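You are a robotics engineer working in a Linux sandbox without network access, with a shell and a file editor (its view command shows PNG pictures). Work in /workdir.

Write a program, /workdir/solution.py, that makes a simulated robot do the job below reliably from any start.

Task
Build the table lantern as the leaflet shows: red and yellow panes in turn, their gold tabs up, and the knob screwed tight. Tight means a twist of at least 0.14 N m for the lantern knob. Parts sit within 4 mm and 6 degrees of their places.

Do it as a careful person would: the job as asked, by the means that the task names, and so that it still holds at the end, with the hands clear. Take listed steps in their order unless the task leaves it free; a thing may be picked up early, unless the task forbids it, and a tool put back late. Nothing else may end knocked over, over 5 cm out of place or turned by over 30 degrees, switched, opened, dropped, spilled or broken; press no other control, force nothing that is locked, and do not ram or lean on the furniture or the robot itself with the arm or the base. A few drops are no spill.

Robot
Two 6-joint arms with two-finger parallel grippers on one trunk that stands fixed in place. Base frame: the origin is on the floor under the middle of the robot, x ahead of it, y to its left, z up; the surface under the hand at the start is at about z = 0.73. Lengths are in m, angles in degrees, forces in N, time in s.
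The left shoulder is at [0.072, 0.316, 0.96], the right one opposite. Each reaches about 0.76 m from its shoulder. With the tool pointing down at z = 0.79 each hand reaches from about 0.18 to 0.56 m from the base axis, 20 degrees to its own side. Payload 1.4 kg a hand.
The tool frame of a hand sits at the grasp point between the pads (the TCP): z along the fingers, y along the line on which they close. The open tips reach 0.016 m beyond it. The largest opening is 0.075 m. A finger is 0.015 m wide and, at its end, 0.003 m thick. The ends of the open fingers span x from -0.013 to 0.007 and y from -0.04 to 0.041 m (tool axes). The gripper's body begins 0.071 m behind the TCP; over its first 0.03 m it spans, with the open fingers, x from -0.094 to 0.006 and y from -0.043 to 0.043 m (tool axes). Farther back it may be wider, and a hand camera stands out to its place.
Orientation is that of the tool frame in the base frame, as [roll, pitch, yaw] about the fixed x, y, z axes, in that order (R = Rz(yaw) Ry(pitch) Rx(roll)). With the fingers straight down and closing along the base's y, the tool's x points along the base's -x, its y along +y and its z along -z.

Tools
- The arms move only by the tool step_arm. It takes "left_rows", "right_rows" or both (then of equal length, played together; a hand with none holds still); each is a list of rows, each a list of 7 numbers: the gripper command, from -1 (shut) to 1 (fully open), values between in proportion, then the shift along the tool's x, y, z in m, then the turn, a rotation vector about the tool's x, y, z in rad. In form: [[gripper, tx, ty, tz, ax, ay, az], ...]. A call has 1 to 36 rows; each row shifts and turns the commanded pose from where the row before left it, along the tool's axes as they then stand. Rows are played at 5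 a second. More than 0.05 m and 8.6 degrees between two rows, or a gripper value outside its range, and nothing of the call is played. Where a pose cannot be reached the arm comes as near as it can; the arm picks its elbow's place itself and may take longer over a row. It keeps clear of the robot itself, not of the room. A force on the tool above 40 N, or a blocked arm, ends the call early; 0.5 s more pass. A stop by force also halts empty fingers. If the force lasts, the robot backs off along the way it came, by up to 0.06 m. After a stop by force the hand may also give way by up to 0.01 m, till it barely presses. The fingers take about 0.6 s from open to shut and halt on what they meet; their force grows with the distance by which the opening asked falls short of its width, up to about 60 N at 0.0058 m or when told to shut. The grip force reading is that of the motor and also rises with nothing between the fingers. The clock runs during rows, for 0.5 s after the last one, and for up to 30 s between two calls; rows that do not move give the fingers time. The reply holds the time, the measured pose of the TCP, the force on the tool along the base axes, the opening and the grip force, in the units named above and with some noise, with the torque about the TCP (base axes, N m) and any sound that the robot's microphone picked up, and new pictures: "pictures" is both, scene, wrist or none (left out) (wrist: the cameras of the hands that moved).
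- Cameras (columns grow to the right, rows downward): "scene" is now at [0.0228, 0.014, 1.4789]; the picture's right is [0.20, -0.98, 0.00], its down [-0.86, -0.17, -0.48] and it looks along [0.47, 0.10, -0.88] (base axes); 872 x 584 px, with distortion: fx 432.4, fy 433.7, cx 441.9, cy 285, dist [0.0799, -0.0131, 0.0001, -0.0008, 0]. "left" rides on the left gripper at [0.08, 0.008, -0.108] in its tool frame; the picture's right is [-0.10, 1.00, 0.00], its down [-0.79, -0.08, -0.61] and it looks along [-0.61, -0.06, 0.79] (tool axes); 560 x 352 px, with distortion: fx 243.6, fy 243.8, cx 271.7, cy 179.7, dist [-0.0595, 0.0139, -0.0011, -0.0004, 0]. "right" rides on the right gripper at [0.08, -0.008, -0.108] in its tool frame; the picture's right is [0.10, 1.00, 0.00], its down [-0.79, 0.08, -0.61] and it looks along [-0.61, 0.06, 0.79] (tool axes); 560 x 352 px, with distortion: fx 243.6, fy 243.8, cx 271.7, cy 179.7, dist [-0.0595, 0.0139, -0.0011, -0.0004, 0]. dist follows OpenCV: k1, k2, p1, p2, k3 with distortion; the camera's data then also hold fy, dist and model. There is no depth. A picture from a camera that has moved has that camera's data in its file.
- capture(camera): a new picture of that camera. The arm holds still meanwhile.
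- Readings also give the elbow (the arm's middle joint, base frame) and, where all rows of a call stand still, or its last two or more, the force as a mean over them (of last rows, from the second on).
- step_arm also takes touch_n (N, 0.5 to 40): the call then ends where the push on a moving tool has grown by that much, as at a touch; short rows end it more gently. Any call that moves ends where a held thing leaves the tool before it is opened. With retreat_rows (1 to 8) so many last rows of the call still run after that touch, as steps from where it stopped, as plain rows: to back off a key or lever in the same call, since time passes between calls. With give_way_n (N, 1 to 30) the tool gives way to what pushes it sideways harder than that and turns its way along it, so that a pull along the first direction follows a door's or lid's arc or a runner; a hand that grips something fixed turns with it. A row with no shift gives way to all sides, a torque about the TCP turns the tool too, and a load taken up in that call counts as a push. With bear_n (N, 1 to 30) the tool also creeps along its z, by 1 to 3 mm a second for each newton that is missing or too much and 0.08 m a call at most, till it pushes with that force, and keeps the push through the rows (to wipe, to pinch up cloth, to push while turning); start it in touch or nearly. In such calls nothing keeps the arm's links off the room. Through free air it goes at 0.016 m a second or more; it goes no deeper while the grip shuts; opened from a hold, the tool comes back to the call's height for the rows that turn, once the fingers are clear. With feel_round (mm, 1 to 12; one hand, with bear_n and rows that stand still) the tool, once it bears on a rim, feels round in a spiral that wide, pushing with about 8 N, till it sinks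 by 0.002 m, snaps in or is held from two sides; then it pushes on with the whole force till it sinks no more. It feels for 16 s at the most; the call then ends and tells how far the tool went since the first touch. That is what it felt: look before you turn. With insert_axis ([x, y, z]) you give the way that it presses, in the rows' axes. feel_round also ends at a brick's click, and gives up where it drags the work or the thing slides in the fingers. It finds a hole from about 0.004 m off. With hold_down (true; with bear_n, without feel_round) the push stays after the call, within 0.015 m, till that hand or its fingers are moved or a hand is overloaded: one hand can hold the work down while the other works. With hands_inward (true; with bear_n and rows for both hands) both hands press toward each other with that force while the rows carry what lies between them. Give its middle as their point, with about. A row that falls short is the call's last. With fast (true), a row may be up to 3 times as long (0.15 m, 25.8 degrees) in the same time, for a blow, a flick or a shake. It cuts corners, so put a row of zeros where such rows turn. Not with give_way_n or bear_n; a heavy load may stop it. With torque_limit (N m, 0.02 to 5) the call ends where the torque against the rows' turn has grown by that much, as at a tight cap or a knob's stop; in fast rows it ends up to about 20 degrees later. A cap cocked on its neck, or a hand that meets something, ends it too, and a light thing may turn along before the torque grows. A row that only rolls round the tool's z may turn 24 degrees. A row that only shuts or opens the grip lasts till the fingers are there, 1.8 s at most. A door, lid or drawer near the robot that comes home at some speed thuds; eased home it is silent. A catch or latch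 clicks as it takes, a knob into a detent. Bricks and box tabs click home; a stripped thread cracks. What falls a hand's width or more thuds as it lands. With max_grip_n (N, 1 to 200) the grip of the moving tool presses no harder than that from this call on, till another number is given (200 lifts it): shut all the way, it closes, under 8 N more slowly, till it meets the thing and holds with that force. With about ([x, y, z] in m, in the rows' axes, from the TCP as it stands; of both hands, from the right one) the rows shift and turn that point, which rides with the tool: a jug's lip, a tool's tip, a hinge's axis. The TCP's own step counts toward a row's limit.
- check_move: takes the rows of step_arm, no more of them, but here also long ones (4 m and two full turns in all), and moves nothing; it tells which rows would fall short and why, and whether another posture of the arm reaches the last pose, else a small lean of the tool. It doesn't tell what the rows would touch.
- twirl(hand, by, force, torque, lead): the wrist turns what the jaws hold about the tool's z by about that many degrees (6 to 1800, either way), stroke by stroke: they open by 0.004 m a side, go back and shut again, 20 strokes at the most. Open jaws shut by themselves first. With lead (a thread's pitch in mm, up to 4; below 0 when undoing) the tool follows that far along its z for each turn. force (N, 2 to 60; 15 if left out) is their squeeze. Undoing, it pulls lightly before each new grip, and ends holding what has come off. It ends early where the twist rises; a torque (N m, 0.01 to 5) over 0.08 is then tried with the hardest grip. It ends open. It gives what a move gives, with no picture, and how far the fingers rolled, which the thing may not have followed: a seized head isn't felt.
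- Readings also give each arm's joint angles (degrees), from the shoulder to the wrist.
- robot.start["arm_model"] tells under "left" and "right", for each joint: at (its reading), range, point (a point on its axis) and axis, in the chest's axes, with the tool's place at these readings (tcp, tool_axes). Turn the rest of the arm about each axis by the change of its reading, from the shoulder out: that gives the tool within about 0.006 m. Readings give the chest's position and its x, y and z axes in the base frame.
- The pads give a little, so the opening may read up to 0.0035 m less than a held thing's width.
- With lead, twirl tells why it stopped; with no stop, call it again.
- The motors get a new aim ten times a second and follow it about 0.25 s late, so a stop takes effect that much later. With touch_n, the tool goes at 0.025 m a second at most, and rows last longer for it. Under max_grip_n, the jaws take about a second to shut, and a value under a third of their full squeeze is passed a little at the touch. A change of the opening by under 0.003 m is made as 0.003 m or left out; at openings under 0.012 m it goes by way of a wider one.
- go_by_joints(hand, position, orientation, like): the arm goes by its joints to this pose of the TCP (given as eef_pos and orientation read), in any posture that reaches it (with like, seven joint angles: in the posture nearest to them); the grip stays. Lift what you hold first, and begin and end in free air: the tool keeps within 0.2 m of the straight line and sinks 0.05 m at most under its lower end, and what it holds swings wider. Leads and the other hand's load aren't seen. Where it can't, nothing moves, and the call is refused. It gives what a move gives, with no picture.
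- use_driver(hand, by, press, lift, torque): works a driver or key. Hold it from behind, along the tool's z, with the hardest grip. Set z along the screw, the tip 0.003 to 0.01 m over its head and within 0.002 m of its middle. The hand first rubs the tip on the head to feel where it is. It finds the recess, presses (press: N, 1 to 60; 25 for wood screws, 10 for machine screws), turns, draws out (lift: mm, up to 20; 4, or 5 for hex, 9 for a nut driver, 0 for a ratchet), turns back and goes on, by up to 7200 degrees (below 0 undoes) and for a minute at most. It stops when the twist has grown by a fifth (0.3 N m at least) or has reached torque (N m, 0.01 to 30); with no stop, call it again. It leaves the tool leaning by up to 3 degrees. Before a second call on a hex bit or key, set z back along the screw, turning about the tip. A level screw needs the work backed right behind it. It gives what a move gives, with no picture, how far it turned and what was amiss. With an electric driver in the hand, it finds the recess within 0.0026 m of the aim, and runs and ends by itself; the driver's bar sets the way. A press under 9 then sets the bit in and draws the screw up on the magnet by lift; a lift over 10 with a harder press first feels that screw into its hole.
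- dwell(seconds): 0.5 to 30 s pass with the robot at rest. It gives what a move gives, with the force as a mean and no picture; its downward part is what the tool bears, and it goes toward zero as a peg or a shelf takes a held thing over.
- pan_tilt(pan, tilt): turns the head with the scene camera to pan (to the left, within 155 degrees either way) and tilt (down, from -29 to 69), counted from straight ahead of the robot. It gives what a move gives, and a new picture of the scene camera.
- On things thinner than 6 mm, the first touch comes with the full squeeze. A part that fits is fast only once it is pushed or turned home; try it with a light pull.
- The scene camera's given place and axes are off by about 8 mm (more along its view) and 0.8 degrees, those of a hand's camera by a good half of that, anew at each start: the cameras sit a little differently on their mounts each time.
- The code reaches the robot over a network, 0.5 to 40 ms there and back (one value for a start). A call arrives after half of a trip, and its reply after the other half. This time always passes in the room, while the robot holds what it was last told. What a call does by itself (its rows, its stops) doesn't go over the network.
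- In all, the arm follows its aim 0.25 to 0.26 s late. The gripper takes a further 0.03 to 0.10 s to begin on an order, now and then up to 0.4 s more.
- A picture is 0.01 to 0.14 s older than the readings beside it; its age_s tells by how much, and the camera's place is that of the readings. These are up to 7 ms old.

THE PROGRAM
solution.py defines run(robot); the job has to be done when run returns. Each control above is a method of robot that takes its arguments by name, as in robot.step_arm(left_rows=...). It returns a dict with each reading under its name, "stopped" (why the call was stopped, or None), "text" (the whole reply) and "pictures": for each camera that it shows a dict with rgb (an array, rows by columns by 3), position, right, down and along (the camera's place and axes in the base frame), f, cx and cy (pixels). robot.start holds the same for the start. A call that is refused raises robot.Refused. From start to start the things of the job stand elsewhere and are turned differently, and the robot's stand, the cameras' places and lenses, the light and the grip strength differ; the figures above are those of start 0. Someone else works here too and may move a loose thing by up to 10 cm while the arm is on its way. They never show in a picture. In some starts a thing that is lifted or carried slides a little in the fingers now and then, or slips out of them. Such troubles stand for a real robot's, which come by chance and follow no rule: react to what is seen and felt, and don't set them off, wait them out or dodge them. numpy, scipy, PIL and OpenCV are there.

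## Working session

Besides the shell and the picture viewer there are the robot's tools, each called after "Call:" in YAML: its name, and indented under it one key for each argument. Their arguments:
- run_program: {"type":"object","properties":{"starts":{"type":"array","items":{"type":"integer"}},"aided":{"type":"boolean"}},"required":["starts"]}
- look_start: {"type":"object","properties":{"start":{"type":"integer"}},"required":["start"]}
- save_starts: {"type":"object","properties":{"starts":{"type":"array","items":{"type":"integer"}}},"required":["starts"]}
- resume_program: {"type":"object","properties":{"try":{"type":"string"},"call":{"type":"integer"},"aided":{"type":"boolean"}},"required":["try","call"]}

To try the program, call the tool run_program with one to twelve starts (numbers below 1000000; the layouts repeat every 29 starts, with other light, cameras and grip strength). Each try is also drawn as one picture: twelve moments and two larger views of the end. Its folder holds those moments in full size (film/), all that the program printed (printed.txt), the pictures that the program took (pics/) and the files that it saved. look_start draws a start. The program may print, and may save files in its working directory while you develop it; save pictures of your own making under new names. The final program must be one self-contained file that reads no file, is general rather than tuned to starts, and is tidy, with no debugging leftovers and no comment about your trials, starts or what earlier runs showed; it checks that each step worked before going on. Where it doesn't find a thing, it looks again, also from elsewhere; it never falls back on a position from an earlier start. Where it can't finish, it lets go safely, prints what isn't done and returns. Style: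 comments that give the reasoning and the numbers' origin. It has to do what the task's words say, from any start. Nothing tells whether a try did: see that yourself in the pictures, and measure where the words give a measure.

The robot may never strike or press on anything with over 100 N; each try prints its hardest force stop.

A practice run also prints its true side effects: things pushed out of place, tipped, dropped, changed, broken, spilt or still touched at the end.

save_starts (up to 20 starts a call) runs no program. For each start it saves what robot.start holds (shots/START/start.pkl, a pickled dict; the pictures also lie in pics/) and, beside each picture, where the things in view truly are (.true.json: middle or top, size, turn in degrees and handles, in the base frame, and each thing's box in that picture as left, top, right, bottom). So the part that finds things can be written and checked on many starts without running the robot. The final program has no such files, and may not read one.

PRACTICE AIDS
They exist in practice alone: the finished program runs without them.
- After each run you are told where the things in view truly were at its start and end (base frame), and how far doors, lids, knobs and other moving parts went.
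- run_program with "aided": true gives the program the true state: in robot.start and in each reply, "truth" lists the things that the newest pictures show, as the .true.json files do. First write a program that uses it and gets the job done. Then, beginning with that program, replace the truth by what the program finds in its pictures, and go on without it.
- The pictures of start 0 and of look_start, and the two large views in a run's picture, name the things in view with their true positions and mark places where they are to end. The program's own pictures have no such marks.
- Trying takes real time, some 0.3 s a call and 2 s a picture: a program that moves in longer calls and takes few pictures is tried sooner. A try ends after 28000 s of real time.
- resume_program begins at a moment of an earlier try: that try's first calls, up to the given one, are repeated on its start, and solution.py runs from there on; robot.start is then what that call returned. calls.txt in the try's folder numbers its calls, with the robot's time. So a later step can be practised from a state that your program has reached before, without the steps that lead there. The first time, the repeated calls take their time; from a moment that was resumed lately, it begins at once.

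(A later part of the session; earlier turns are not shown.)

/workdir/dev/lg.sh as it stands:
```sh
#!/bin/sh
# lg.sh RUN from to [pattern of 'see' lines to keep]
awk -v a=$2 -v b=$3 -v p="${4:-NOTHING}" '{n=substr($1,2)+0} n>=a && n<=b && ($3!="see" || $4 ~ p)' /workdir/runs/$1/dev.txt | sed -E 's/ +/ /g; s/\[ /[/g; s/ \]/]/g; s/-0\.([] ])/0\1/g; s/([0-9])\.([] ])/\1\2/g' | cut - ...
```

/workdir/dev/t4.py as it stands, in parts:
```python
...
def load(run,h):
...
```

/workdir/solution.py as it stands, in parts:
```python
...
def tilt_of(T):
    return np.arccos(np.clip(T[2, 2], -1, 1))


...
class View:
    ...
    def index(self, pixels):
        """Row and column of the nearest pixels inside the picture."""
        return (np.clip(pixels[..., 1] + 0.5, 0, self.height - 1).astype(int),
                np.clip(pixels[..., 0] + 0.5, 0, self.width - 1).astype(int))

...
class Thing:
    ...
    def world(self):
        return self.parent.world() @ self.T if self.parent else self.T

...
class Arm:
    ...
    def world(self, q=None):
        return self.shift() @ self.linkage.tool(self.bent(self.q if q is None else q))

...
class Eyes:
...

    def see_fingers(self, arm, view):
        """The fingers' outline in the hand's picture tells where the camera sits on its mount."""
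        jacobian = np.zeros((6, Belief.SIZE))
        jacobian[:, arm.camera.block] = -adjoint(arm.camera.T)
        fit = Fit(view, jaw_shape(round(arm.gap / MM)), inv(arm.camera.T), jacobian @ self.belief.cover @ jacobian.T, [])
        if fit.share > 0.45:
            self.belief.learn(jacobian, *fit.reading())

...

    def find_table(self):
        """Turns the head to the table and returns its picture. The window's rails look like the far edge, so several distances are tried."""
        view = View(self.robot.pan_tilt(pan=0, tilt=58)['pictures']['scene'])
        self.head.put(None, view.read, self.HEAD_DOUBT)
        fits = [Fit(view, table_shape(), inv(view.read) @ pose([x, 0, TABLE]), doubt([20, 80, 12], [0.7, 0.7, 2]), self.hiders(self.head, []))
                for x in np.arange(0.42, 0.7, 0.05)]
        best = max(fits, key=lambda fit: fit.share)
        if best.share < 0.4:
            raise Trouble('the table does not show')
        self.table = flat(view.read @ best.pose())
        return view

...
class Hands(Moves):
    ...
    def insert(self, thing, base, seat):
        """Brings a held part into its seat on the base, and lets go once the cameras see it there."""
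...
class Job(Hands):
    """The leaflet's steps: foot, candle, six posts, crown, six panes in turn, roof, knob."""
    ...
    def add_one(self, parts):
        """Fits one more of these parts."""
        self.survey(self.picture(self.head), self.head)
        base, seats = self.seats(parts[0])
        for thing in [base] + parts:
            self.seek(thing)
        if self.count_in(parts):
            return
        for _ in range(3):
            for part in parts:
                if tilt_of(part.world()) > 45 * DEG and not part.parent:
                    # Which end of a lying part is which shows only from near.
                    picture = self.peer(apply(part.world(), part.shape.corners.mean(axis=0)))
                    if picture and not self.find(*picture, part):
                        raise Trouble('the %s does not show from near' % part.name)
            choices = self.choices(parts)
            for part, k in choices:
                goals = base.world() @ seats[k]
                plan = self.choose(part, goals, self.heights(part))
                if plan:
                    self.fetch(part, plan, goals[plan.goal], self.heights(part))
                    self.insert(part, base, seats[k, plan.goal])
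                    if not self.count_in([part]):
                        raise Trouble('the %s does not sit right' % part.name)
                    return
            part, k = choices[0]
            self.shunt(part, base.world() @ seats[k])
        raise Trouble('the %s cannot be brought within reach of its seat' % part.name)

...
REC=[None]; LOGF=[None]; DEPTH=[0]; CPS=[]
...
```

```bash
cd /workdir && W=170 dev/lg.sh 027_start2 303 353 'post|foot' | grep -v "> sink" | head -50; grep -n "see pane" runs/027_start0/dev.txt | head -24 | cut -c1-150
```

```text
[303 556s] line to [444.3 118.4 875.3] miss [0.1 -0.2 1 0 0.1 0] F [2 -2 1] w 0.5 gap 14.6
[306 556s] see foot True r#304 0.75/1730 l#305 0.76/1873 s#306 0.81/1862 r#304 0.75/1730 l#305 0.77/1889 s#306 0.80/1862 d [0 0 0 0 0 0] | est-true [-1.8 -4.2 -0.7]
[306 556s] see post5 True r#304 0.29/92 l#305 0.75/236 s#306 0.87/44 r#304 0.72/95 l#305 0.74/242 s#306 0.37/44 d [-0.6 0.1 0.8 -0.5 -1 0] | est-true [-4.1 -2 1.4]
[308 561s] settle [0.7 0.1 -3.6] -> [-0.5 0.2 -0.5] max 0.5 in 2
[309 563s] line to [446.6 117.5 863.6] miss [2.1 -1.1 7.1 -0.4 -0.9 -0.1] F [-4 2 2] w 0.5 gap 14.7
[309 563s] < sink False rel [3.8 -1.5 14.7 -0.3 -1 -0.1]
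[310 564s] line to [446.6 117.5 874.6] miss [-0.9 -0.2 -0.6 0 0.1 0.1] F [-2 0 -2] w 0.6 gap 14.7
[313 564s] see foot True r#311 0.76/1728 l#312 0.78/1906 s#313 0.79/1861 r#311 0.75/1730 l#312 0.77/1908 s#313 0.79/1862 d [0 0 0 0 0 0] | est-true [-1.8 -4.2 -0.7]
[313 564s] see post5 True r#311 0.75/95 l#312 0.70/242 s#313 0.22/46 r#311 0.76/96 l#312 0.78/242 s#313 0.21/46 d [-1.7 0.8 0.2 0.3 0.7 0] | est-true [-5 -2.2 1.5]
[315 568s] settle [2.7 -0.7 -1.7] -> [-0.8 0.6 -1.8] max 0.8 in 2
[316 570s] line to [447.1 117.3 863.5] miss [1.7 -0.8 7.3 0 -0.3 -0.1] F [4 -1 7] w 0.6 gap 14.7
[316 570s] < sink False rel [2.2 -0.7 14.9 0 -0.3 -0.1]
[317 572s] line to [447.1 117.3 874.5] miss [-0.8 0 1.1 0.1 0.2 -0.1] F [0 -1 -2] w 1.7 gap 14.7
[320 572s] see foot True r#318 0.74/1725 l#319 0.77/1864 s#320 0.80/1860 r#318 0.75/1730 l#319 0.77/1863 s#320 0.80/1862 d [0 0 0 0 0 0] | est-true [-1.8 -4.2 -0.7]
[320 572s] see post5 True r#318 0.68/92 l#319 0.67/242 s#320 0.50/45 r#318 0.79/102 l#319 0.50/247 s#320 0.36/48 d [2 -1 0.3 -0.6 -1.4 0] | est-true [-4 -2.3 0.9]
[328 582s] settle [-2 0.8 -3.1] -> [-0.9 0.5 -1] max 0.9 in 8
[329 584s] line to [447.5 117.1 863.3] miss [4.5 -2.5 7.9 -0.6 -1.3 -0.1] F [-5 1 0] w 1.7 gap 14.7
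[329 584s] < sink False rel [6.9 -3.1 15.4 -0.5 -1.3 -0.1]
[330 585s] line to [447.5 117.1 874.3] miss [2 -1.2 4.4 -0.3 -0.8 -0.1] F [0 -1 -3] w 1.3 gap 14.7
[333 585s] see foot True r#331 0.75/1725 l#332 0.77/1763 s#333 0.80/1860 r#331 0.75/1728 l#332 0.78/1774 s#333 0.79/1862 d [0 0 0 0 0 0] | est-true [-1.8 -4.2 -0.7]
[333 585s] see post5 True r#331 0.68/91 l#332 0.72/240 s#333 0.40/45 r#331 0.83/95 l#332 0.70/247 s#333 0.25/48 d [0.2 -0.1 0.3 -0.1 -0.3 0] | est-true [-4.3 -2.8 1.5]
[338 592s] settle [-1.9 1.3 -6.7] -> [-0.3 0.2 -2.7] max 0.3 in 5
[339 594s] line to [447.8 117 863] miss [2.5 -1.3 7.8 -0.4 -1.1 -0.3] F [-3 0 2] w 1.3 gap 14.7
[339 594s] < sink False rel [4.4 -1.7 15.4 -0.3 -1.1 -0.3]
[340 595s] line to [447.8 117 874] miss [1 -1 2.1 0 -0.2 -0.2] F [-4 2 0] w 1.0 gap 14.7
[343 595s] see foot True r#341 0.73/1724 l#342 0.79/1827 s#343 0.80/1858 r#341 0.73/1728 l#342 0.79/1835 s#343 0.79/1858 d [0 0 0 0 0 0] | est-true [-1.8 -4.3 -0.7]
[343 595s] see post5 True r#341 0.77/89 l#342 0.71/242 s#343 0.49/46 r#341 0.75/94 l#342 0.66/242 s#343 0.28/48 d [0.3 -0.1 0 -0.1 -0.2 0] | est-true [-4.7 -2.4 1.2]
[345 600s] settle [-4.5 1.8 -4.4] -> [0 -0.1 1.7] max 0.1 in 2
[346 602s] line to [447.8 117 863.1] miss [-0.4 0.3 4.5 0 0 -0.2] F [0 0 2] w 1.0 gap 14.7
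[346 602s] < sink False rel [-0.4 0.3 12 0 0 -0.2]
[347 603s] line to [447.8 117 874.1] miss [-0.3 0.5 1 0.1 0 0.2] F [-1 1 -2] w 1.2 gap 14.7
[350 603s] see foot True r#348 0.73/1724 l#349 0.78/1910 s#350 0.80/1860 r#348 0.74/1723 l#349 0.78/1912 s#350 0.79/1860 d [0 0 0 0 0 0] | est-true [-1.7 -4.3 -0.7]
[350 603s] see post5 True r#348 0.64/94 l#349 0.81/240 s#350 0.42/46 r#348 0.72/95 l#349 0.75/240 s#350 0.18/46 d [-0.3 0.2 0 0.1 0.3 0] | est-true [-4.3 -2.8 1.8]
[352 607s] settle [2.8 -2 -3] -> [-0.6 0.5 -0.5] max 0.6 in 2
[353 609s] line to [447.6 117 863.1] miss [3.9 -2 7.8 -0.3 -0.9 0] F [3 -2 6] w 1.2 gap 14.7
[353 609s] < sink False rel [5.6 -2.2 15.3 -0.3 -0.9 0]
[353 609s] TROUBLE in insert the post does not go into its seat
[353 609s] > recover
[353 609s] > withdraw
19:[5 13s]        see pane0 True s#5 0.84/341 d [ 2.7  0.4  0.  -0.1 -0.1 -0. ] | est-true [ 1.7 -1.3  0.6]
20:[5 13s]        see pane1 True s#5 0.92/367 d [-0.3  0.3 -0.  -0.  -0.   0. ] | est-true [ 2.1 -0.5  0.5]
21:[5 13s]        see pane2 True s#5 0.90/384 d [-0.7 -0.  -0.   0.   0.   0.1] | est-true [2.  1.3 0.5]
22:[5 13s]        see pane3 True s#5 0.37/400 s#5 0.91/430 d [ 0.7 -0.7  0.9  0.9  1.3  0.6] | est-true [3.  1.3 1.3]
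23:[5 13s]        see pane4 True s#5 0.84/418 d [-1.4 -0.2 -0.   0.   0.   0.3] | est-true [1.6 2.6 0.4]
24:[5 13s]        see pane5 True s#5 0.38/457 s#5 0.77/512 d [ 1.  -1.  -0.2  0.8  1.1  0.3] | est-true [2.4 3.4 0.2]
44:[7 48s]        see pane0 True l#7 0.70/313 l#7 0.76/296 d [-0.  -0.7 -0.2 -0.1 -0.1 -0. ] | est-true [ 0.5 -4.4  0.4]
45:[7 48s]        see pane1 True l#7 0.79/227 l#7 0.79/220 d [-0.1 -0.1 -0.  -0.  -0.  -0.1] | est-true [ 0.9 -4.3  0.5]
58:[9 56s]        see pane0 True l#9 0.52/206 l#9 0.78/213 d [ 0.3  1.2 -3.5 -0.   0.7 -0.1] | est-true [ 3.4 -5.2 -3.1]
59:[9 56s]        see pane1 True l#9 0.58/415 l#9 0.69/402 d [ 0.2  1.  -3.2 -0.2  0.9 -0.4] | est-true [ 4.2 -4.8 -2.8]
60:[9 56s]        see pane2 True l#9 0.53/451 l#9 0.68/442 d [ 0.2  0.6 -3.9 -0.2  1.3  0.3] | est-true [ 5.3 -3.8 -3.5]
61:[9 56s]        see pane3 True l#9 0.80/575 l#9 0.80/564 d [ 0.3  0.1 -1.6 -0.2  0.5 -0.2] | est-true [ 5.1 -4.3 -0.5]
62:[9 56s]        see pane4 True l#9 0.78/633 l#9 0.79/621 d [ 0.1  0.  -0.1 -0.  -0.   0.1] | est-true [ 4.8 -3.8  0.2]
63:[9 56s]        see pane5 True l#9 0.70/584 l#9 0.71/580 d [ 0.   0.7 -1.  -0.1  0.3  0.2] | est-true [ 6.1 -2.  -0.9]
78:[12 70s]        see pane0 True r#12 0.88/408 d [-0.2  0.5  1.1  0.3 -0.8  1.4] | est-true [ 4.6 -3.4 -1.1]
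79:[12 70s]        see pane1 True r#12 0.71/146 r#12 0.80/144 d [-1.2  0.   1.4 -0.8 -1.2 -1.9] | est-true [ 3.7 -1.9 -0.6]
80:[12 70s]        see pane2 True r#12 0.72/243 r#12 0.78/243 d [-0.1 -0.1  1.4  0.1 -0.7  0.2] | est-true [ 6.3 -2.2 -1.4]
81:[12 70s]        see pane3 True r#12 0.77/186 r#12 0.32/180 d [ 0.  -0.1  0.3  0.  -0.1  0.1] | est-true [ 6.8 -2.6 -0. ]
82:[12 70s]        see pane4 True r#12 0.86/127 d [-0.1 -0.1  0.1  0.  -0.   0. ] | est-true [ 6.2 -2.3  0.2]
83:[12 70s]        see pane5 True r#12 0.64/246 r#12 0.73/245 d [-1.8 -0.3  0.7 -0.2 -0.7 -1. ] | est-true [ 4.8 -0.6 -0.2]
98:[14 76s]        see pane0 True r#14 0.79/154 r#14 0.78/191 d [ 0.1  0.  -0.  -0.  -0.   0. ] | est-true [ 4.8 -3.3 -1.3]
99:[14 76s]        see pane1 True r#14 0.97/54 d [ 0.2 -0.   0.  -0.1 -0.  -0.2] | est-true [ 3.8 -1.8 -0.5]
100:[14 76s]        see pane2 True r#14 0.43/143 r#14 0.56/128 d [ 0.4 -0.1  0.7  0.   0.5 -1.8] | est-true [ 7.1 -2.4 -0.9]
101:[14 76s]        see pane3 True r#14 0.56/51 r#14 0.47/60 d [-0.1 -0.   0.  -0.   0.  -0. ] | est-true [ 6.4 -2.7 -0.1]
```

```bash
cd /workdir && cat > dev/events.py <<'EOF'

# ---- perception events, for offline replay (dev/rp.py)
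EV=[]; EVD=[0]; JOB=[None]
def _ix(t): return JOB[0].things.index(t)
def recorded(cls,name,enc,nest=True):
    f=getattr(cls,name)
    def g(self,*a,**k):
        if isinstance(self,Job): JOB[0]=self
        if EVD[0]==0 and JOB[0] is not None: EV.append((name,REC[0].n,*enc(self,*a,**k)))
        EVD[0]+=nest
        try: return f(self,*a,**k)
        finally: EVD[0]-=nest
    setattr(cls,name,g)
def _vn(v): return getattr(v,'n',REC[0].n)
recorded(Job,'note',lambda s,arm,reply,path=():(arm.side,list(path)))
recorded(Job,'look',lambda s,cams,things:([c.name for c in cams],[_ix(t) for t in things]))
recorded(Job,'picture',lambda s,c:(c.name,))
recorded(Job,'survey',lambda s,v,c:(_vn(v),c.name))
recorded(Job,'find',lambda s,v,c,t:(_vn(v),c.name,_ix(t)))
recorded(Job,'locate',lambda s,views,t:([(c.name,_vn(v)) for c,v in views],_ix(t)))
recorded(Job,'find_table',lambda s:())
recorded(Job,'see_fingers',lambda s,arm,v:(arm.side,))
recorded(Job,'count_in',lambda s,parts:([_ix(t) for t in parts],))
recorded(Job,'sink',lambda s,t,base,seat:(_ix(t),_ix(base),seat),False)
recorded(Part,'seat',lambda s,parent,T:(_ix(s),_ix(parent),T))
recorded(Part,'lay',lambda s,T,a,b:(_ix(s),T,a,b))
recorded(Part,'lose',lambda s:(_ix(s),))
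recorded(Belief,'loosen',lambda s,block,cover:(block,cover))
def _gi(t,grip): return [g.width for g in list(t.kind.grips)+list(t.kind.side_grips) if True].index(grip.width) if tilt_of(t.world())<1 else len(t.kind.grips)
if hasattr(Job,'grasped'): recorded(Job,'grasped',lambda s,t,plan:(_ix(t),plan.arm.side,_gi(t,plan.grip),plan.hold))
else:
    def _take(job,t,plan,f=Job.take): job._plan=plan; f(job,t,plan)
    Job.take=_take
    recorded(Thing,'pass_to',lambda t,*a:(_ix(t),JOB[0]._plan.arm.side,_gi(t,JOB[0]._plan.grip),JOB[0]._plan.hold))
def dump(f=dump): f(); pickle.dump(EV,open('ev.pkl','wb')); EV.clear(); JOB[0]=None
EOF
cat > dev/playback.py <<'EOF'
# a robot that answers from the log of a run
import pickle,glob,os,cv2
class Playback:
    class Refused(Exception): pass
    def __init__(s,run,n=0):
        s.run='/workdir/runs/'+run; log=pickle.load(open(s.run+'/log.pkl','rb')); s.start=log[0][2]; s.n=n
        s.by={r['_n']:(name,r) for name,kw,r in log[1:]}; s.file={}
        files=sorted(glob.glob(s.run+'/pics/*.png'),key=lambda f:int(os.path.basename(f).split('_')[0]))
        for c in('left','right','scene'):
            ns=[n for n,(name,r) in sorted(s.by.items()) if c in r['pictures']]
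            for n,f in zip(ns[::-1],[f for f in files if f.endswith('_%s.png'%c)][::-1]): s.file[n]=f
    def reply(s,n):
        name,r=s.by[n]
        return {**r,'pictures':{c:{**p,'rgb':cv2.imread(s.file[n])[...,::-1].copy()} for c,p in r['pictures'].items()}}
    def __getattr__(s,name):
        if name.startswith('_'): raise AttributeError(name)
        def call(**kw):
            s.n+=1
            assert s.by[s.n][0]==name,('diverged',s.n,name,s.by[s.n][0])
            return s.reply(s.n)
        return call
EOF
cat > /tmp/regen.py <<'EOF'
import sys,os,shutil; sys.path.insert(0,'/workdir/dev')
from playback import Playback
for r in sys.argv[1:]:
    os.makedirs('/tmp/rg/'+r,exist_ok=True); os.chdir('/tmp/rg/'+r)
    G={'__name__':'sol'}; exec(open('/workdir/runs/%s/solution.py'%r).read()+open('/workdir/dev/events.py').read(),G)
    G['run'](Playback(r)); shutil.copy('ev.pkl','/workdir/runs/'+r)
EOF
export OMP_NUM_THREADS=1 OPENBLAS_NUM_THREADS=1; (python3 /tmp/regen.py 027_start2 027_start0 > /tmp/rg1.txt 2>&1 &); (python3 /tmp/regen.py 027_start27 027_start8 > /tmp/rg2.txt 2>&1 &); sleep 100; cat /tmp/rg1.txt /tmp/rg2.txt; tail -n 2 /tmp/rg/*/dev.txt | cut -c1-150; dev/lg.sh 027_start2 450 453 'pane' | head -20
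```

```text
==> /tmp/rg/027_start2/dev.txt <==
[163 321s]       line to [510.8 -14.6 940.1] miss [ 0.7 -0.4  3.2 -0.3 -0.4  0. ] F [-7.  5. -2.] w 0.0 gap 31.7
[166 321s]        see roof True l#165 0.65/838 l#165 0.63/832 d [-0.  -0.  -0.  -0.   0.  -0.1] | est-true [-2.5 -4.  -0.2]

==> /tmp/rg/027_start27/dev.txt <==
[128 274s]     shut 60 gap 14.7
[129 277s]     line to [353.7 369.8 890.8] miss [ 0.5  0.5 -1.2 -0.  -0.  -0. ] F [ 4. -1. -3.] w 0.2 gap 14.7
[450 766s] < insert None rel [0.2 0.5 0.6 0.1 0 0.1]
[450 766s] CHECKPOINT 450 cpu 260
[450 766s] > add_one [pane0 pane1 pane2 pane3 pane4 pane5]
[451 766s] see pane0 True s#451 0.63/67 s#451 0.77/65 d [0 0 -0.3 0 -0.2 0] | est-true [-0.4 -3.2 -2.1]
[451 766s] see pane2 False s#451 0.15/64 s#451 0.45/69 d [0 0 0 0 0 0] | est-true [-252.4 -745.6 -87.5]
[451 766s] > find . scene pane2
[451 766s] < find True [242.7 128.7 732.5] yaw 179.6 tilt 90.0
[451 766s] see pane3 True s#451 0.75/220 s#451 0.77/213 d [0 0 0 0 0 0] | est-true [-251.9 -473.1 -87.5]
[451 766s] > peer [243.2 205.2 732.5]
[451 766s] > watch left [243.2 205.2 732.5] 0.9599 None
[452 782s] < watch True q [-10 -9 125 72 12 109] d 0.33
[453 782s] see pane2 False l#453 0.05/770 l#453 0.10/784 d [0 0 0 0 0 0] | est-true [-194.8 -201.8 -87.5]
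[453 782s] > find . left pane2
[453 782s] < find False [242.7 128.7 732.5] yaw 179.6 tilt 90.0
[453 782s] see pane3 False l#453 0.01/155 l#453 0.01/137 d [0 0 0 0 0 0] | est-true [-251.9 -473.1 -87.5]
[453 782s] > find . left pane3
[453 782s] < find False [186 10.4 732.5] yaw 0.0 tilt 90.0
[453 782s] > find . left pane2
[453 782s] < find False [242.7 128.7 732.5] yaw 179.6 tilt 90.0
[453 782s] TROUBLE in add_one the pane does not show from near
```

```bash
cd /workdir; ls; wc -l src/*; cat build.sh; ls dev runs | head -100; cat /tmp/rg1.txt /tmp/rg2.txt | tail -20
```

```text
build.sh
dev
pics
runs
shots
solution.py
src
src_v1
src_v2
start0
view
   104 src/a_head.py
   127 src/b_shape.py
   198 src/c_parts.py
   187 src/d_view.py
    72 src/e_a_kin.py
    80 src/e_parts_how.py
   176 src/f_belief.py
   100 src/g_arm.py
   240 src/h_eyes.py
   267 src/i_moves.py
   219 src/j_hands.py
   322 src/k_job.py
  2092 total
#!/bin/sh
# build.sh            -> final solution.py ; build.sh EXP -> with dev hooks and dev/EXP.py
cd /workdir
if [ -z "$1" ]; then cat src/*.py > solution.py; else cat src/*.py dev/hooks.py $(for e in "$@"; do echo dev/$e.py; done) > solution.py; fi
python3 -c "import ast;ast.parse(open('solution.py').read())" && wc -l solution.py
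dev:
aided.py
base.py
cal.py
cmp.py
common.py
crop.py
d1.py
d2.py
d3.py
e1.py
e10.py
e11.py
e12.py
e13.py
e14.py
e2.py
e3.py
e4.py
e5.py
e6.py
e7.py
e8.py
e9.py
edit.py
events.py
f1.py
f2.py
f3.py
f4.py
fake.py
few.py
fr2.py
fr3.py
fr4.py
fric.py
full.py
heads.pkl
hooks.py
kin.py
lg.sh
lib.py
models.py
mont.py
ov.py
p1.py
p2.py
p3.py
playback.py
pnp_004_start4.pkl
pnp_005_start27.pkl
pnp_005_start28.pkl
r1.py
r2.py
r3.py
r4.py
r5.py
r6.py
r7.py
r8.py
s1.py
shapefit.py
sim.py
st.py
surv.py
t1.pkl
t1.py
t10.py
t2.py
t3.py
t4.py
t5.py
t6.py
t7.py
t8.py
t9.py
top.py
tr.py
tri.py
w1.py

runs:
002_start1
004_start4
005_start27
005_start28
006_start27
007_start27
008_start27
009_start27
010_start27
011_start27
012_start27
013_start27
014_start27
015_start27
016_start27
017_start27
018_start27
019_start27
```

```bash
cd /workdir; cat src/a_head.py src/b_shape.py src/c_parts.py
```

```text
import itertools
from collections import namedtuple
from functools import lru_cache

import cv2
import numpy as np
from scipy.spatial import ConvexHull, cKDTree
from scipy.spatial.transform import Rotation

MM = 0.001
DEG = np.pi / 180
EYE = np.eye(4)
X, Y, Z = np.eye(3)


# ---------------------------------------------------------------- rigid motions

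def rot(vector):
    """Rotation matrix of a rotation vector (Rodrigues)."""
    return cv2.Rodrigues(np.asarray(vector, float))[0]


def rotvec(matrix):
    return Rotation.from_matrix(matrix[:3, :3]).as_rotvec()


def pose(place=(0, 0, 0), turn=None):
    """4 x 4 pose from a place and a rotation (matrix or rotation vector)."""
    T = np.eye(4)
    T[:3, 3] = place
    if turn is not None:
        T[:3, :3] = turn if np.ndim(turn) == 2 else rot(turn)
    return T


def inv(T):
    return pose(-T[:3, :3].T @ T[:3, 3], T[:3, :3].T)


def apply(T, points):
    return np.asarray(points) @ T[:3, :3].T + T[:3, 3]


def nudge(T, step):
    """T shifted and turned by a small step given in its own axes."""
    return T @ pose(step[:3], step[3:])


def step_between(A, B):
    """The step, in A's axes, that nudges A to B."""
    D = inv(A) @ B
    return np.r_[D[:3, 3], rotvec(D)]


def adjoint(T):
    """Takes a small step in T's axes to the same motion in the outer axes."""
    R = T[:3, :3]
    return np.block([[R, np.cross(T[:3, 3], R.T).T], [0 * R, R]])


def spread(shift, turn):
    """Standard deviations of a pose from mm and degrees (one number or three each)."""
    return np.r_[np.ones(3) * shift * MM, np.ones(3) * turn * DEG]


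def doubt(shift, turn, at=EYE):
    """Covariance of a pose that is off by so many mm and degrees in the frame `at`."""
    root = adjoint(at) * spread(shift, turn)
    return root @ root.T


def raised(T, height):
    return pose(height * Z) @ T


def spins(count):
    return np.array([pose(turn=2 * np.pi * k / count * Z) for k in range(count)])


def gap_between(A, B):
    """Shift and turn, in the outer axes, that take pose A to pose B."""
    return np.r_[B[:3, 3] - A[:3, 3], rotvec(B[:3, :3] @ A[:3, :3].T)]


def unit(v):
    return v / np.linalg.norm(v, axis=-1, keepdims=True)


def heading(angle):
    return np.array([np.cos(angle), np.sin(angle), 0.0])


def yaw_of(T):
    return np.arctan2(T[1, 0], T[0, 0])


def tilt_of(T):
    return np.arccos(np.clip(T[2, 2], -1, 1))


def wrap(angle, period=2 * np.pi):
    return (angle + period / 2) % period - period / 2


# ---------------------------------------------------------------- shapes

class Shape:
    """A rigid thing: the edges that show in a picture, and convex solids that hide and collide."""

    SPACING = 2.5 * MM      # between edge points: 2 to 4 pixels in a hand camera

    def __init__(self):
        self.points = np.zeros((0, 3))
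        self.tangents = np.zeros((0, 3))
        self.lathes = []
        self.planes = np.zeros((0, 4))
        self.first_plane = []
        self.solids = []
        self.corners = np.zeros((0, 3))
        self.skin = np.zeros((0, 3))

    def add_edges(self, points, tangents, at):
        self.points = np.vstack([self.points, apply(at, points)])
        self.tangents = np.vstack([self.tangents, tangents @ at[:3, :3].T])

    def line(self, a, b, at=EYE):
        a, b = np.asarray(a, float), np.asarray(b, float)
        count = max(1, int(np.linalg.norm(b - a) / self.SPACING))
        share = (np.arange(count)[:, None] + 0.5) / count
        self.add_edges(a + share * (b - a), np.tile(unit(b - a), (count, 1)), at)

    def loop(self, corners, at=EYE):
        for a, b in zip(corners, np.roll(corners, -1, axis=0)):
            self.line(a, b, at)

    def circle(self, radius, z, at=EYE):
        angle = np.linspace(0, 2 * np.pi, max(12, int(2 * np.pi * radius / self.SPACING)), endpoint=False)
        c, s = np.cos(angle), np.sin(angle)
        self.add_edges(np.c_[radius * c, radius * s, z + 0 * c], np.c_[-s, c, 0 * c], at)

    def solid(self, corners, at=EYE):
        corners = apply(at, corners)
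        hull = ConvexHull(corners)
        planes = np.unique(hull.equations.round(6), axis=0)
        self.first_plane.append(len(self.planes))
        self.planes = np.vstack([self.planes, planes])
        self.solids.append(corners)
        self.corners = np.vstack(self.solids)
        # Points all over the surface, one to a cell of 6 mm, stand for the solid as an obstacle.
        shares = np.array([(i, j, 24 - i - j) for i in range(25) for j in range(25 - i)]) / 24
        points = np.vstack([corners, *(shares @ corners[hull.simplices])])
        self.skin = np.vstack([self.skin, points[np.unique(points // (6 * MM), axis=0, return_index=True)[1]]])

    def prism(self, outline, z0, z1, at=EYE, edges=True):
        low, high = (np.c_[outline, np.full(len(outline), z)] for z in (z0, z1))
        self.solid(np.vstack([low, high]), at)
        if edges:
            self.loop(low, at)
            self.loop(high, at)
            for a, b in zip(low, high):
                self.line(a, b, at)

    def lathe(self, profile, at=EYE, solid=True):
        """A convex turned body from (radius, z) pairs; its outline depends on the view."""
        if solid:
            self.solid(np.vstack([np.c_[polygon(r, 10), np.full(10, z)] for r, z in profile]), at)
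        for (r0, z0), (r1, z1) in zip(profile, profile[1:]):
            count = max(1, int(np.hypot(r1 - r0, z1 - z0) / self.SPACING))
            share = (np.arange(count) + 0.5) / count
            self.lathes.append((at, r0 + share * (r1 - r0), z0 + share * (z1 - z0), (r1 - r0) / (z1 - z0)))

    def edges(self, eye):
        """All edge points and their tangents as seen from a place in the shape's own frame."""
        points, tangents = [self.points], [self.tangents]
        for at, r, z, slope in self.lathes:
            e = apply(inv(at), eye)
            # On the outline the surface normal (cos a, sin a, -slope) is square to the line of sight.
            cosine = (r + slope * (e[2] - z)) / max(np.hypot(e[0], e[1]), 1e-6)
            ok = np.abs(cosine) < 1
            for side in (-1, 1):
                a = np.arctan2(e[1], e[0]) + side * np.arccos(cosine[ok])
                c, s = np.cos(a), np.sin(a)
                points.append(apply(at, np.c_[r[ok] * c, r[ok] * s, z[ok]]))
                tangents.append(unit(np.c_[slope * c, slope * s, 1 + 0 * c]) @ at[:3, :3].T)
        return np.vstack(points), np.vstack(tangents)

    def hides(self, points, eye, grow):
        """Which of the lines from the points to the eye pass through the shape, grown by so much."""
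        if not self.first_plane:
            return np.zeros(len(points), bool)
        normals, offsets = self.planes[:, :3], self.planes[:, 3] - grow
        start = (points @ normals.T + offsets).astype(np.float32)
        change = (normals @ eye + offsets).astype(np.float32) - start
        crossing = -start / np.where(np.abs(change) < 1e-9, 1e-9, change)
        enter = np.maximum.reduceat(np.where(change < 0, crossing, 0), self.first_plane, axis=1)
        leave = np.minimum.reduceat(np.where(change >= 0, crossing, 1), self.first_plane, axis=1)
        return (np.maximum(enter, 0) < np.minimum(leave, 1)).any(axis=1)

    def distance(self, points):
        """A lower bound of each point's distance from the shape; below 0 inside it."""
        heights = points @ self.planes[:, :3].T + self.planes[:, 3]
        return np.maximum.reduceat(heights, self.first_plane, axis=1).min(axis=1)


class Group:
    """Several shapes, as (shape, pose) pairs, that are matched to a picture as one."""

    def __init__(self, members):
        self.members = members
        self.skin = np.vstack([apply(T, shape.skin) for shape, T in members])

    def edges(self, eye):
        each = [(T, *shape.edges(apply(inv(T), eye))) for shape, T in self.members]
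        return np.vstack([apply(T, points) for T, points, _ in each]), np.vstack([along @ T[:3, :3].T for T, _, along in each])

    def hides(self, points, eye, grow):
        hidden = np.zeros(len(points), bool)
        for shape, T in self.members:
            hidden[~hidden] = shape.hides(apply(inv(T), points[~hidden]), apply(inv(T), eye), grow)
        return hidden


def polygon(radius, count=6):
    angle = np.arange(count) * 2 * np.pi / count
    return radius * np.c_[np.cos(angle), np.sin(angle)]


def rectangle(length, width):
    return np.array([[1, 1], [-1, 1], [-1, -1], [1, -1]]) * [length / 2, width / 2]




# ---------------------------------------------------------------- the parts
# Sizes are in mm, measured in calibrated pictures. Each part's frame has z up from its bottom;
# the hexagons have a corner on x.

TABLE, JAW_SPAN = 0.73, 0.075
TABLE_SIZE = np.array([0.7, 1.19])
SOCKETS = [pose(85 * MM * heading(k * 60 * DEG)) for k in range(6)]
# A slot's y points outward, as a pane's does, and its x along the side.
SLOTS = [pose(73.6 * MM * heading((k * 60 + 30) * DEG), (k - 1) * 60 * DEG * Z) for k in range(6)]
COLLARS = [pose(np.array([55 * i, 27 * j, 20]) * MM) for i in (-1, 0, 1) for j in (-1, 1)]
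BAYS = [pose(np.array([0, 50 * i - 125, 14]) * MM) for i in range(6)]
FLOOR, POST, PEG, CROWN, PANE = np.array([26.5, 141, 13, 12, 153]) * MM


def mm(*values):
    return np.array(values, float) * MM


def add_rails(shape, profile, edges):
    """The pair of rails on each side of a hexagon, from (distance to the slot's middle, z) pairs."""
    for at in SLOTS:
        for side in (-1, 1):
            shape.solid(mm(*[(x, side * y, z) for y, z in profile for x in (-35, 35)]), at)
            for y, z in edges:
                shape.line(mm(-31, side * y, z), mm(31, side * y, z), at)


def foot_shape():
    shape = Shape()
    shape.prism(polygon(112 * MM), 2.3 * MM, 11.8 * MM)
    shape.prism(polygon(106.1 * MM), 16.5 * MM, 26.2 * MM)
    for radius, top, at in [(24.7, 38, EYE)] + [(11.1, 40, at) for at in SOCKETS]:
        shape.lathe(mm((radius, 26.2), (radius, top)), at)
        shape.circle(radius * MM, top * MM, at)
    add_rails(shape, [(3, 26.2), (3, 35.3), (5.8, 37.3), (8.3, 37.3), (8.3, 26.2)], [(5.8, 37.3), (8.3, 37.3), (8.3, 26.2)])
    return shape


def crown_shape():
    shape = Shape()
    for at in SOCKETS:
        shape.lathe(mm((11.1, 0), (11.1, 11.7)), at)
        for radius, z in mm((11.1, 0), (11.1, 11.7), (5.1, 11.7)):
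            shape.circle(radius, z, at)
    add_rails(shape, [(3.2, 0), (3.2, 9.7), (5, 11.7), (11, 11.7), (11, 0)], [(3.2, 0), (5, 11.7), (11, 11.7), (11, 0)])
    return shape


def candle_shape():
    shape = Shape()
    shape.lathe(mm((19, 0), (19, 70)))
    shape.circle(19 * MM, 0)
    shape.circle(19 * MM, 70 * MM)
    shape.lathe(mm((2, 74), (5, 81), (1, 94)))
    return shape


def post_shape():
    shape = Shape()
    for radius, low, high in [(4.5, 1, 13), (7.5, 13, 22), (7.5, 42, 99), (7.5, 119, 128), (4.5, 128, 140)]:
        shape.lathe(mm((radius, low), (radius, high)))
    for radius, z in mm((3.8, 0), (7.5, 13), (7.5, 128), (3.8, 141)):
        shape.circle(radius, z)
    shape.prism(polygon(6.5 * MM, 8), 13 * MM, 128 * MM, edges=False)
    return shape


def stand_shape():
    shape = Shape()
    shape.prism(rectangle(150 * MM, 95 * MM), 0, 17 * MM)
    for at in COLLARS:
        shape.lathe(mm((10.7, -3), (10.7, 14)), at)
        shape.circle(10.7 * MM, 14 * MM, at)
    return shape


def pane_shape():
    shape = Shape()
    shape.prism(rectangle(59.6 * MM, 5 * MM), 0, PANE)
    for y in (-2.5, 2.5):
        shape.loop(mm((-26.3, y, 14.5), (26.3, y, 14.5), (26.3, y, 124.5), (-26.3, y, 124.5)))
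        for z in (144.3, 150.7):
            shape.line(mm(-16, y, z), mm(16, y, z))
    return shape


def ground_shape():
    """The rim of a pane's picture, where only the ground colour shows."""
    shape = Shape()
    shape.prism(rectangle(59.6 * MM, 5 * MM), 0, PANE, edges=False)
    for y in (-2.5, 2.5):
        shape.loop(mm((-22, y, 20), (22, y, 20), (22, y, 119), (-22, y, 119)))
    return shape


def rack_shape():
    shape = Shape()
    shape.prism(rectangle(84 * MM, 284 * MM), 0, 12.4 * MM)
    for at in BAYS:
        for y in (-5, 5):
            shape.prism(rectangle(73 * MM, 4 * MM), 0, 23 * MM, at @ pose(mm(0, y, 0)))
    return shape


def roof_shape(whole=True):
    """Not whole: only the boss and its stud count in a picture."""
    shape = Shape()
    for radius, low, high in mm((70.3, 0, 8.2), (79, 8.2, 23.3), (108, 23.3, 27.1)):
        shape.prism(polygon(radius), low, high, edges=whole)
    ridge = mm((107.2, 27.2), (73.6, 34.1), (44.4, 45.7), (17.7, 64.3))
    for (r0, z0), (r1, z1) in zip(ridge, ridge[1:]):
        shape.solid(np.vstack([np.c_[polygon(r), np.full(6, z - MM)] for r, z in ((r0, z0), (r1, z1))]))
        for corner in spins(6) if whole else []:
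            rod = corner @ pose([r0, 0, z0], np.arctan2(r1 - r0, z1 - z0) * Y)
            shape.lathe([(1.8 * MM, 0), (1.8 * MM, np.hypot(r1 - r0, z1 - z0))], rod, solid=False)
    shape.lathe(mm((14.7, 64.5), (14.7, 86.5)))
    shape.circle(14.7 * MM, 64.5 * MM)
    shape.circle(14.7 * MM, 86.5 * MM)
    shape.lathe(mm((2.7, 86.5), (2.7, 97), (1.7, 99)))
    return shape


def knob_shape():
    shape = Shape()
    shape.lathe(mm((14, 0), (14, 16), (5.7, 21.4)))
    shape.lathe(mm((5.7, 21.4), (8.3, 27.2), (2.6, 36.5)))
    for radius, z in mm((14, 0), (14, 16), (2.6, 36.5)):
        shape.circle(radius, z)
    return shape


def leaflet_shape():
    """An A3 board that leans back, with the edges of its title and of the hexagon printed on it."""
    shape, board = Shape(), pose(turn=31 * DEG * Y)
    shape.loop(mm((0, 212, 0), (0, -212, 0), (0, -212, 301), (0, 212, 301)), board)
    shape.loop(np.c_[np.zeros(6), polygon(55 * MM) + mm(-142, 63)], board)
    for z in (277, 294):
        shape.line(mm(0, 198, z), mm(0, -34, z), board)
    for y, z in itertools.product(np.arange(-159, 160, 106), (50, 150, 251)):
        shape.prism(rectangle(6 * MM, 106 * MM), -50 * MM, 50 * MM, board @ pose(mm(3.5, y, z)), edges=False)
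    return shape


def table_shape():
    """The far edge and the two sides; the near edge may lie under the robot's platform."""
    shape, corners = Shape(), np.c_[rectangle(*TABLE_SIZE), np.zeros(4)]
    for a, b in ((1, 0), (0, 3), (3, 2)):
        shape.line(corners[a], corners[b])
    return shape


@lru_cache(maxsize=None)
def jaw_shape(gap):
    """Fingers and gripper body in the tool's frame, at an opening in mm."""
    shape = Shape()
    for side in (-1, 1):
        def corners(*points):
            return mm(*[(x, side * (gap / 2 + y), z) for x, y, z in points])

        # Cross-sections: z, the far edge's x, the pad's y, the back's y. The near face is at x = 6.
        sections = [(15, -7, -0.6, 2.9), (-12.3, -31, 0.9, 7.3), (-50, -66, 3, 23.1), (-66, -80, 4, 27)]
        for pair in zip(sections, sections[1:]):
            shape.solid(corners(*[(x, y, z) for z, far, pad, back in pair for x in (6, far) for y in (pad, back)]))
        lines = [((6, 2.85, 12.8), (6, 7.3, -12.3)), ((6, 7.3, -12.3), (6, 23.1, -50))]
        if gap > 30:
            lines += [((-6.8, -0.58, 12.8), (-47, 2.1, -30)), ((6, -0.58, 12.8), (6, 3, -50))]
        for line in lines:
            shape.line(*corners(*line))
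    shape.solid(mm(*[(x, y, z) for x in (-94, 7) for y in (-52, 52) for z in (-65, -100)]))
    return shape


def wrist_shape():
    """The gripper's motor and the hand camera on its stalk, in the tool's frame."""
    shape = Shape()
    shape.prism(polygon(40 * MM, 8), -200 * MM, -100 * MM, pose(mm(-44, 0, 0)), edges=False)
    shape.prism(rectangle(34 * MM, 48 * MM), -28 * MM, 3 * MM, pose(mm(80, 0, -108), -37.6 * DEG * Y), edges=False)
    shape.solid(mm(*[(x, y, z) for x in (-10, 85) for y in (-15, 15) for z in (-115, -145)]))
    return shape


def link_shape(length, near, far):
    """A link along z; it stands out by `near` on the inside of the arm's bend and by `far` outside."""
    shape = Shape()
    shape.solid(mm(*[(x, y, z) for x in (near, -far) for y in (-38, 38) for z in (-35, length + 35)]))
    return shape


def trunk_shape():
    """The robot's own platform and the pole of its head, in the room's frame."""
    shape = Shape()
    for y in np.arange(-387, 388, 86):
        shape.prism(rectangle(130 * MM, 86 * MM), 0.77, 0.872, pose(mm(100, y, 0)), edges=False)
    for z in np.arange(0.87, 1.5, 0.1):
        shape.prism(polygon(36 * MM, 8), z, z + 0.1, pose(mm(-55, 0, 0)), edges=False)
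    return shape
```

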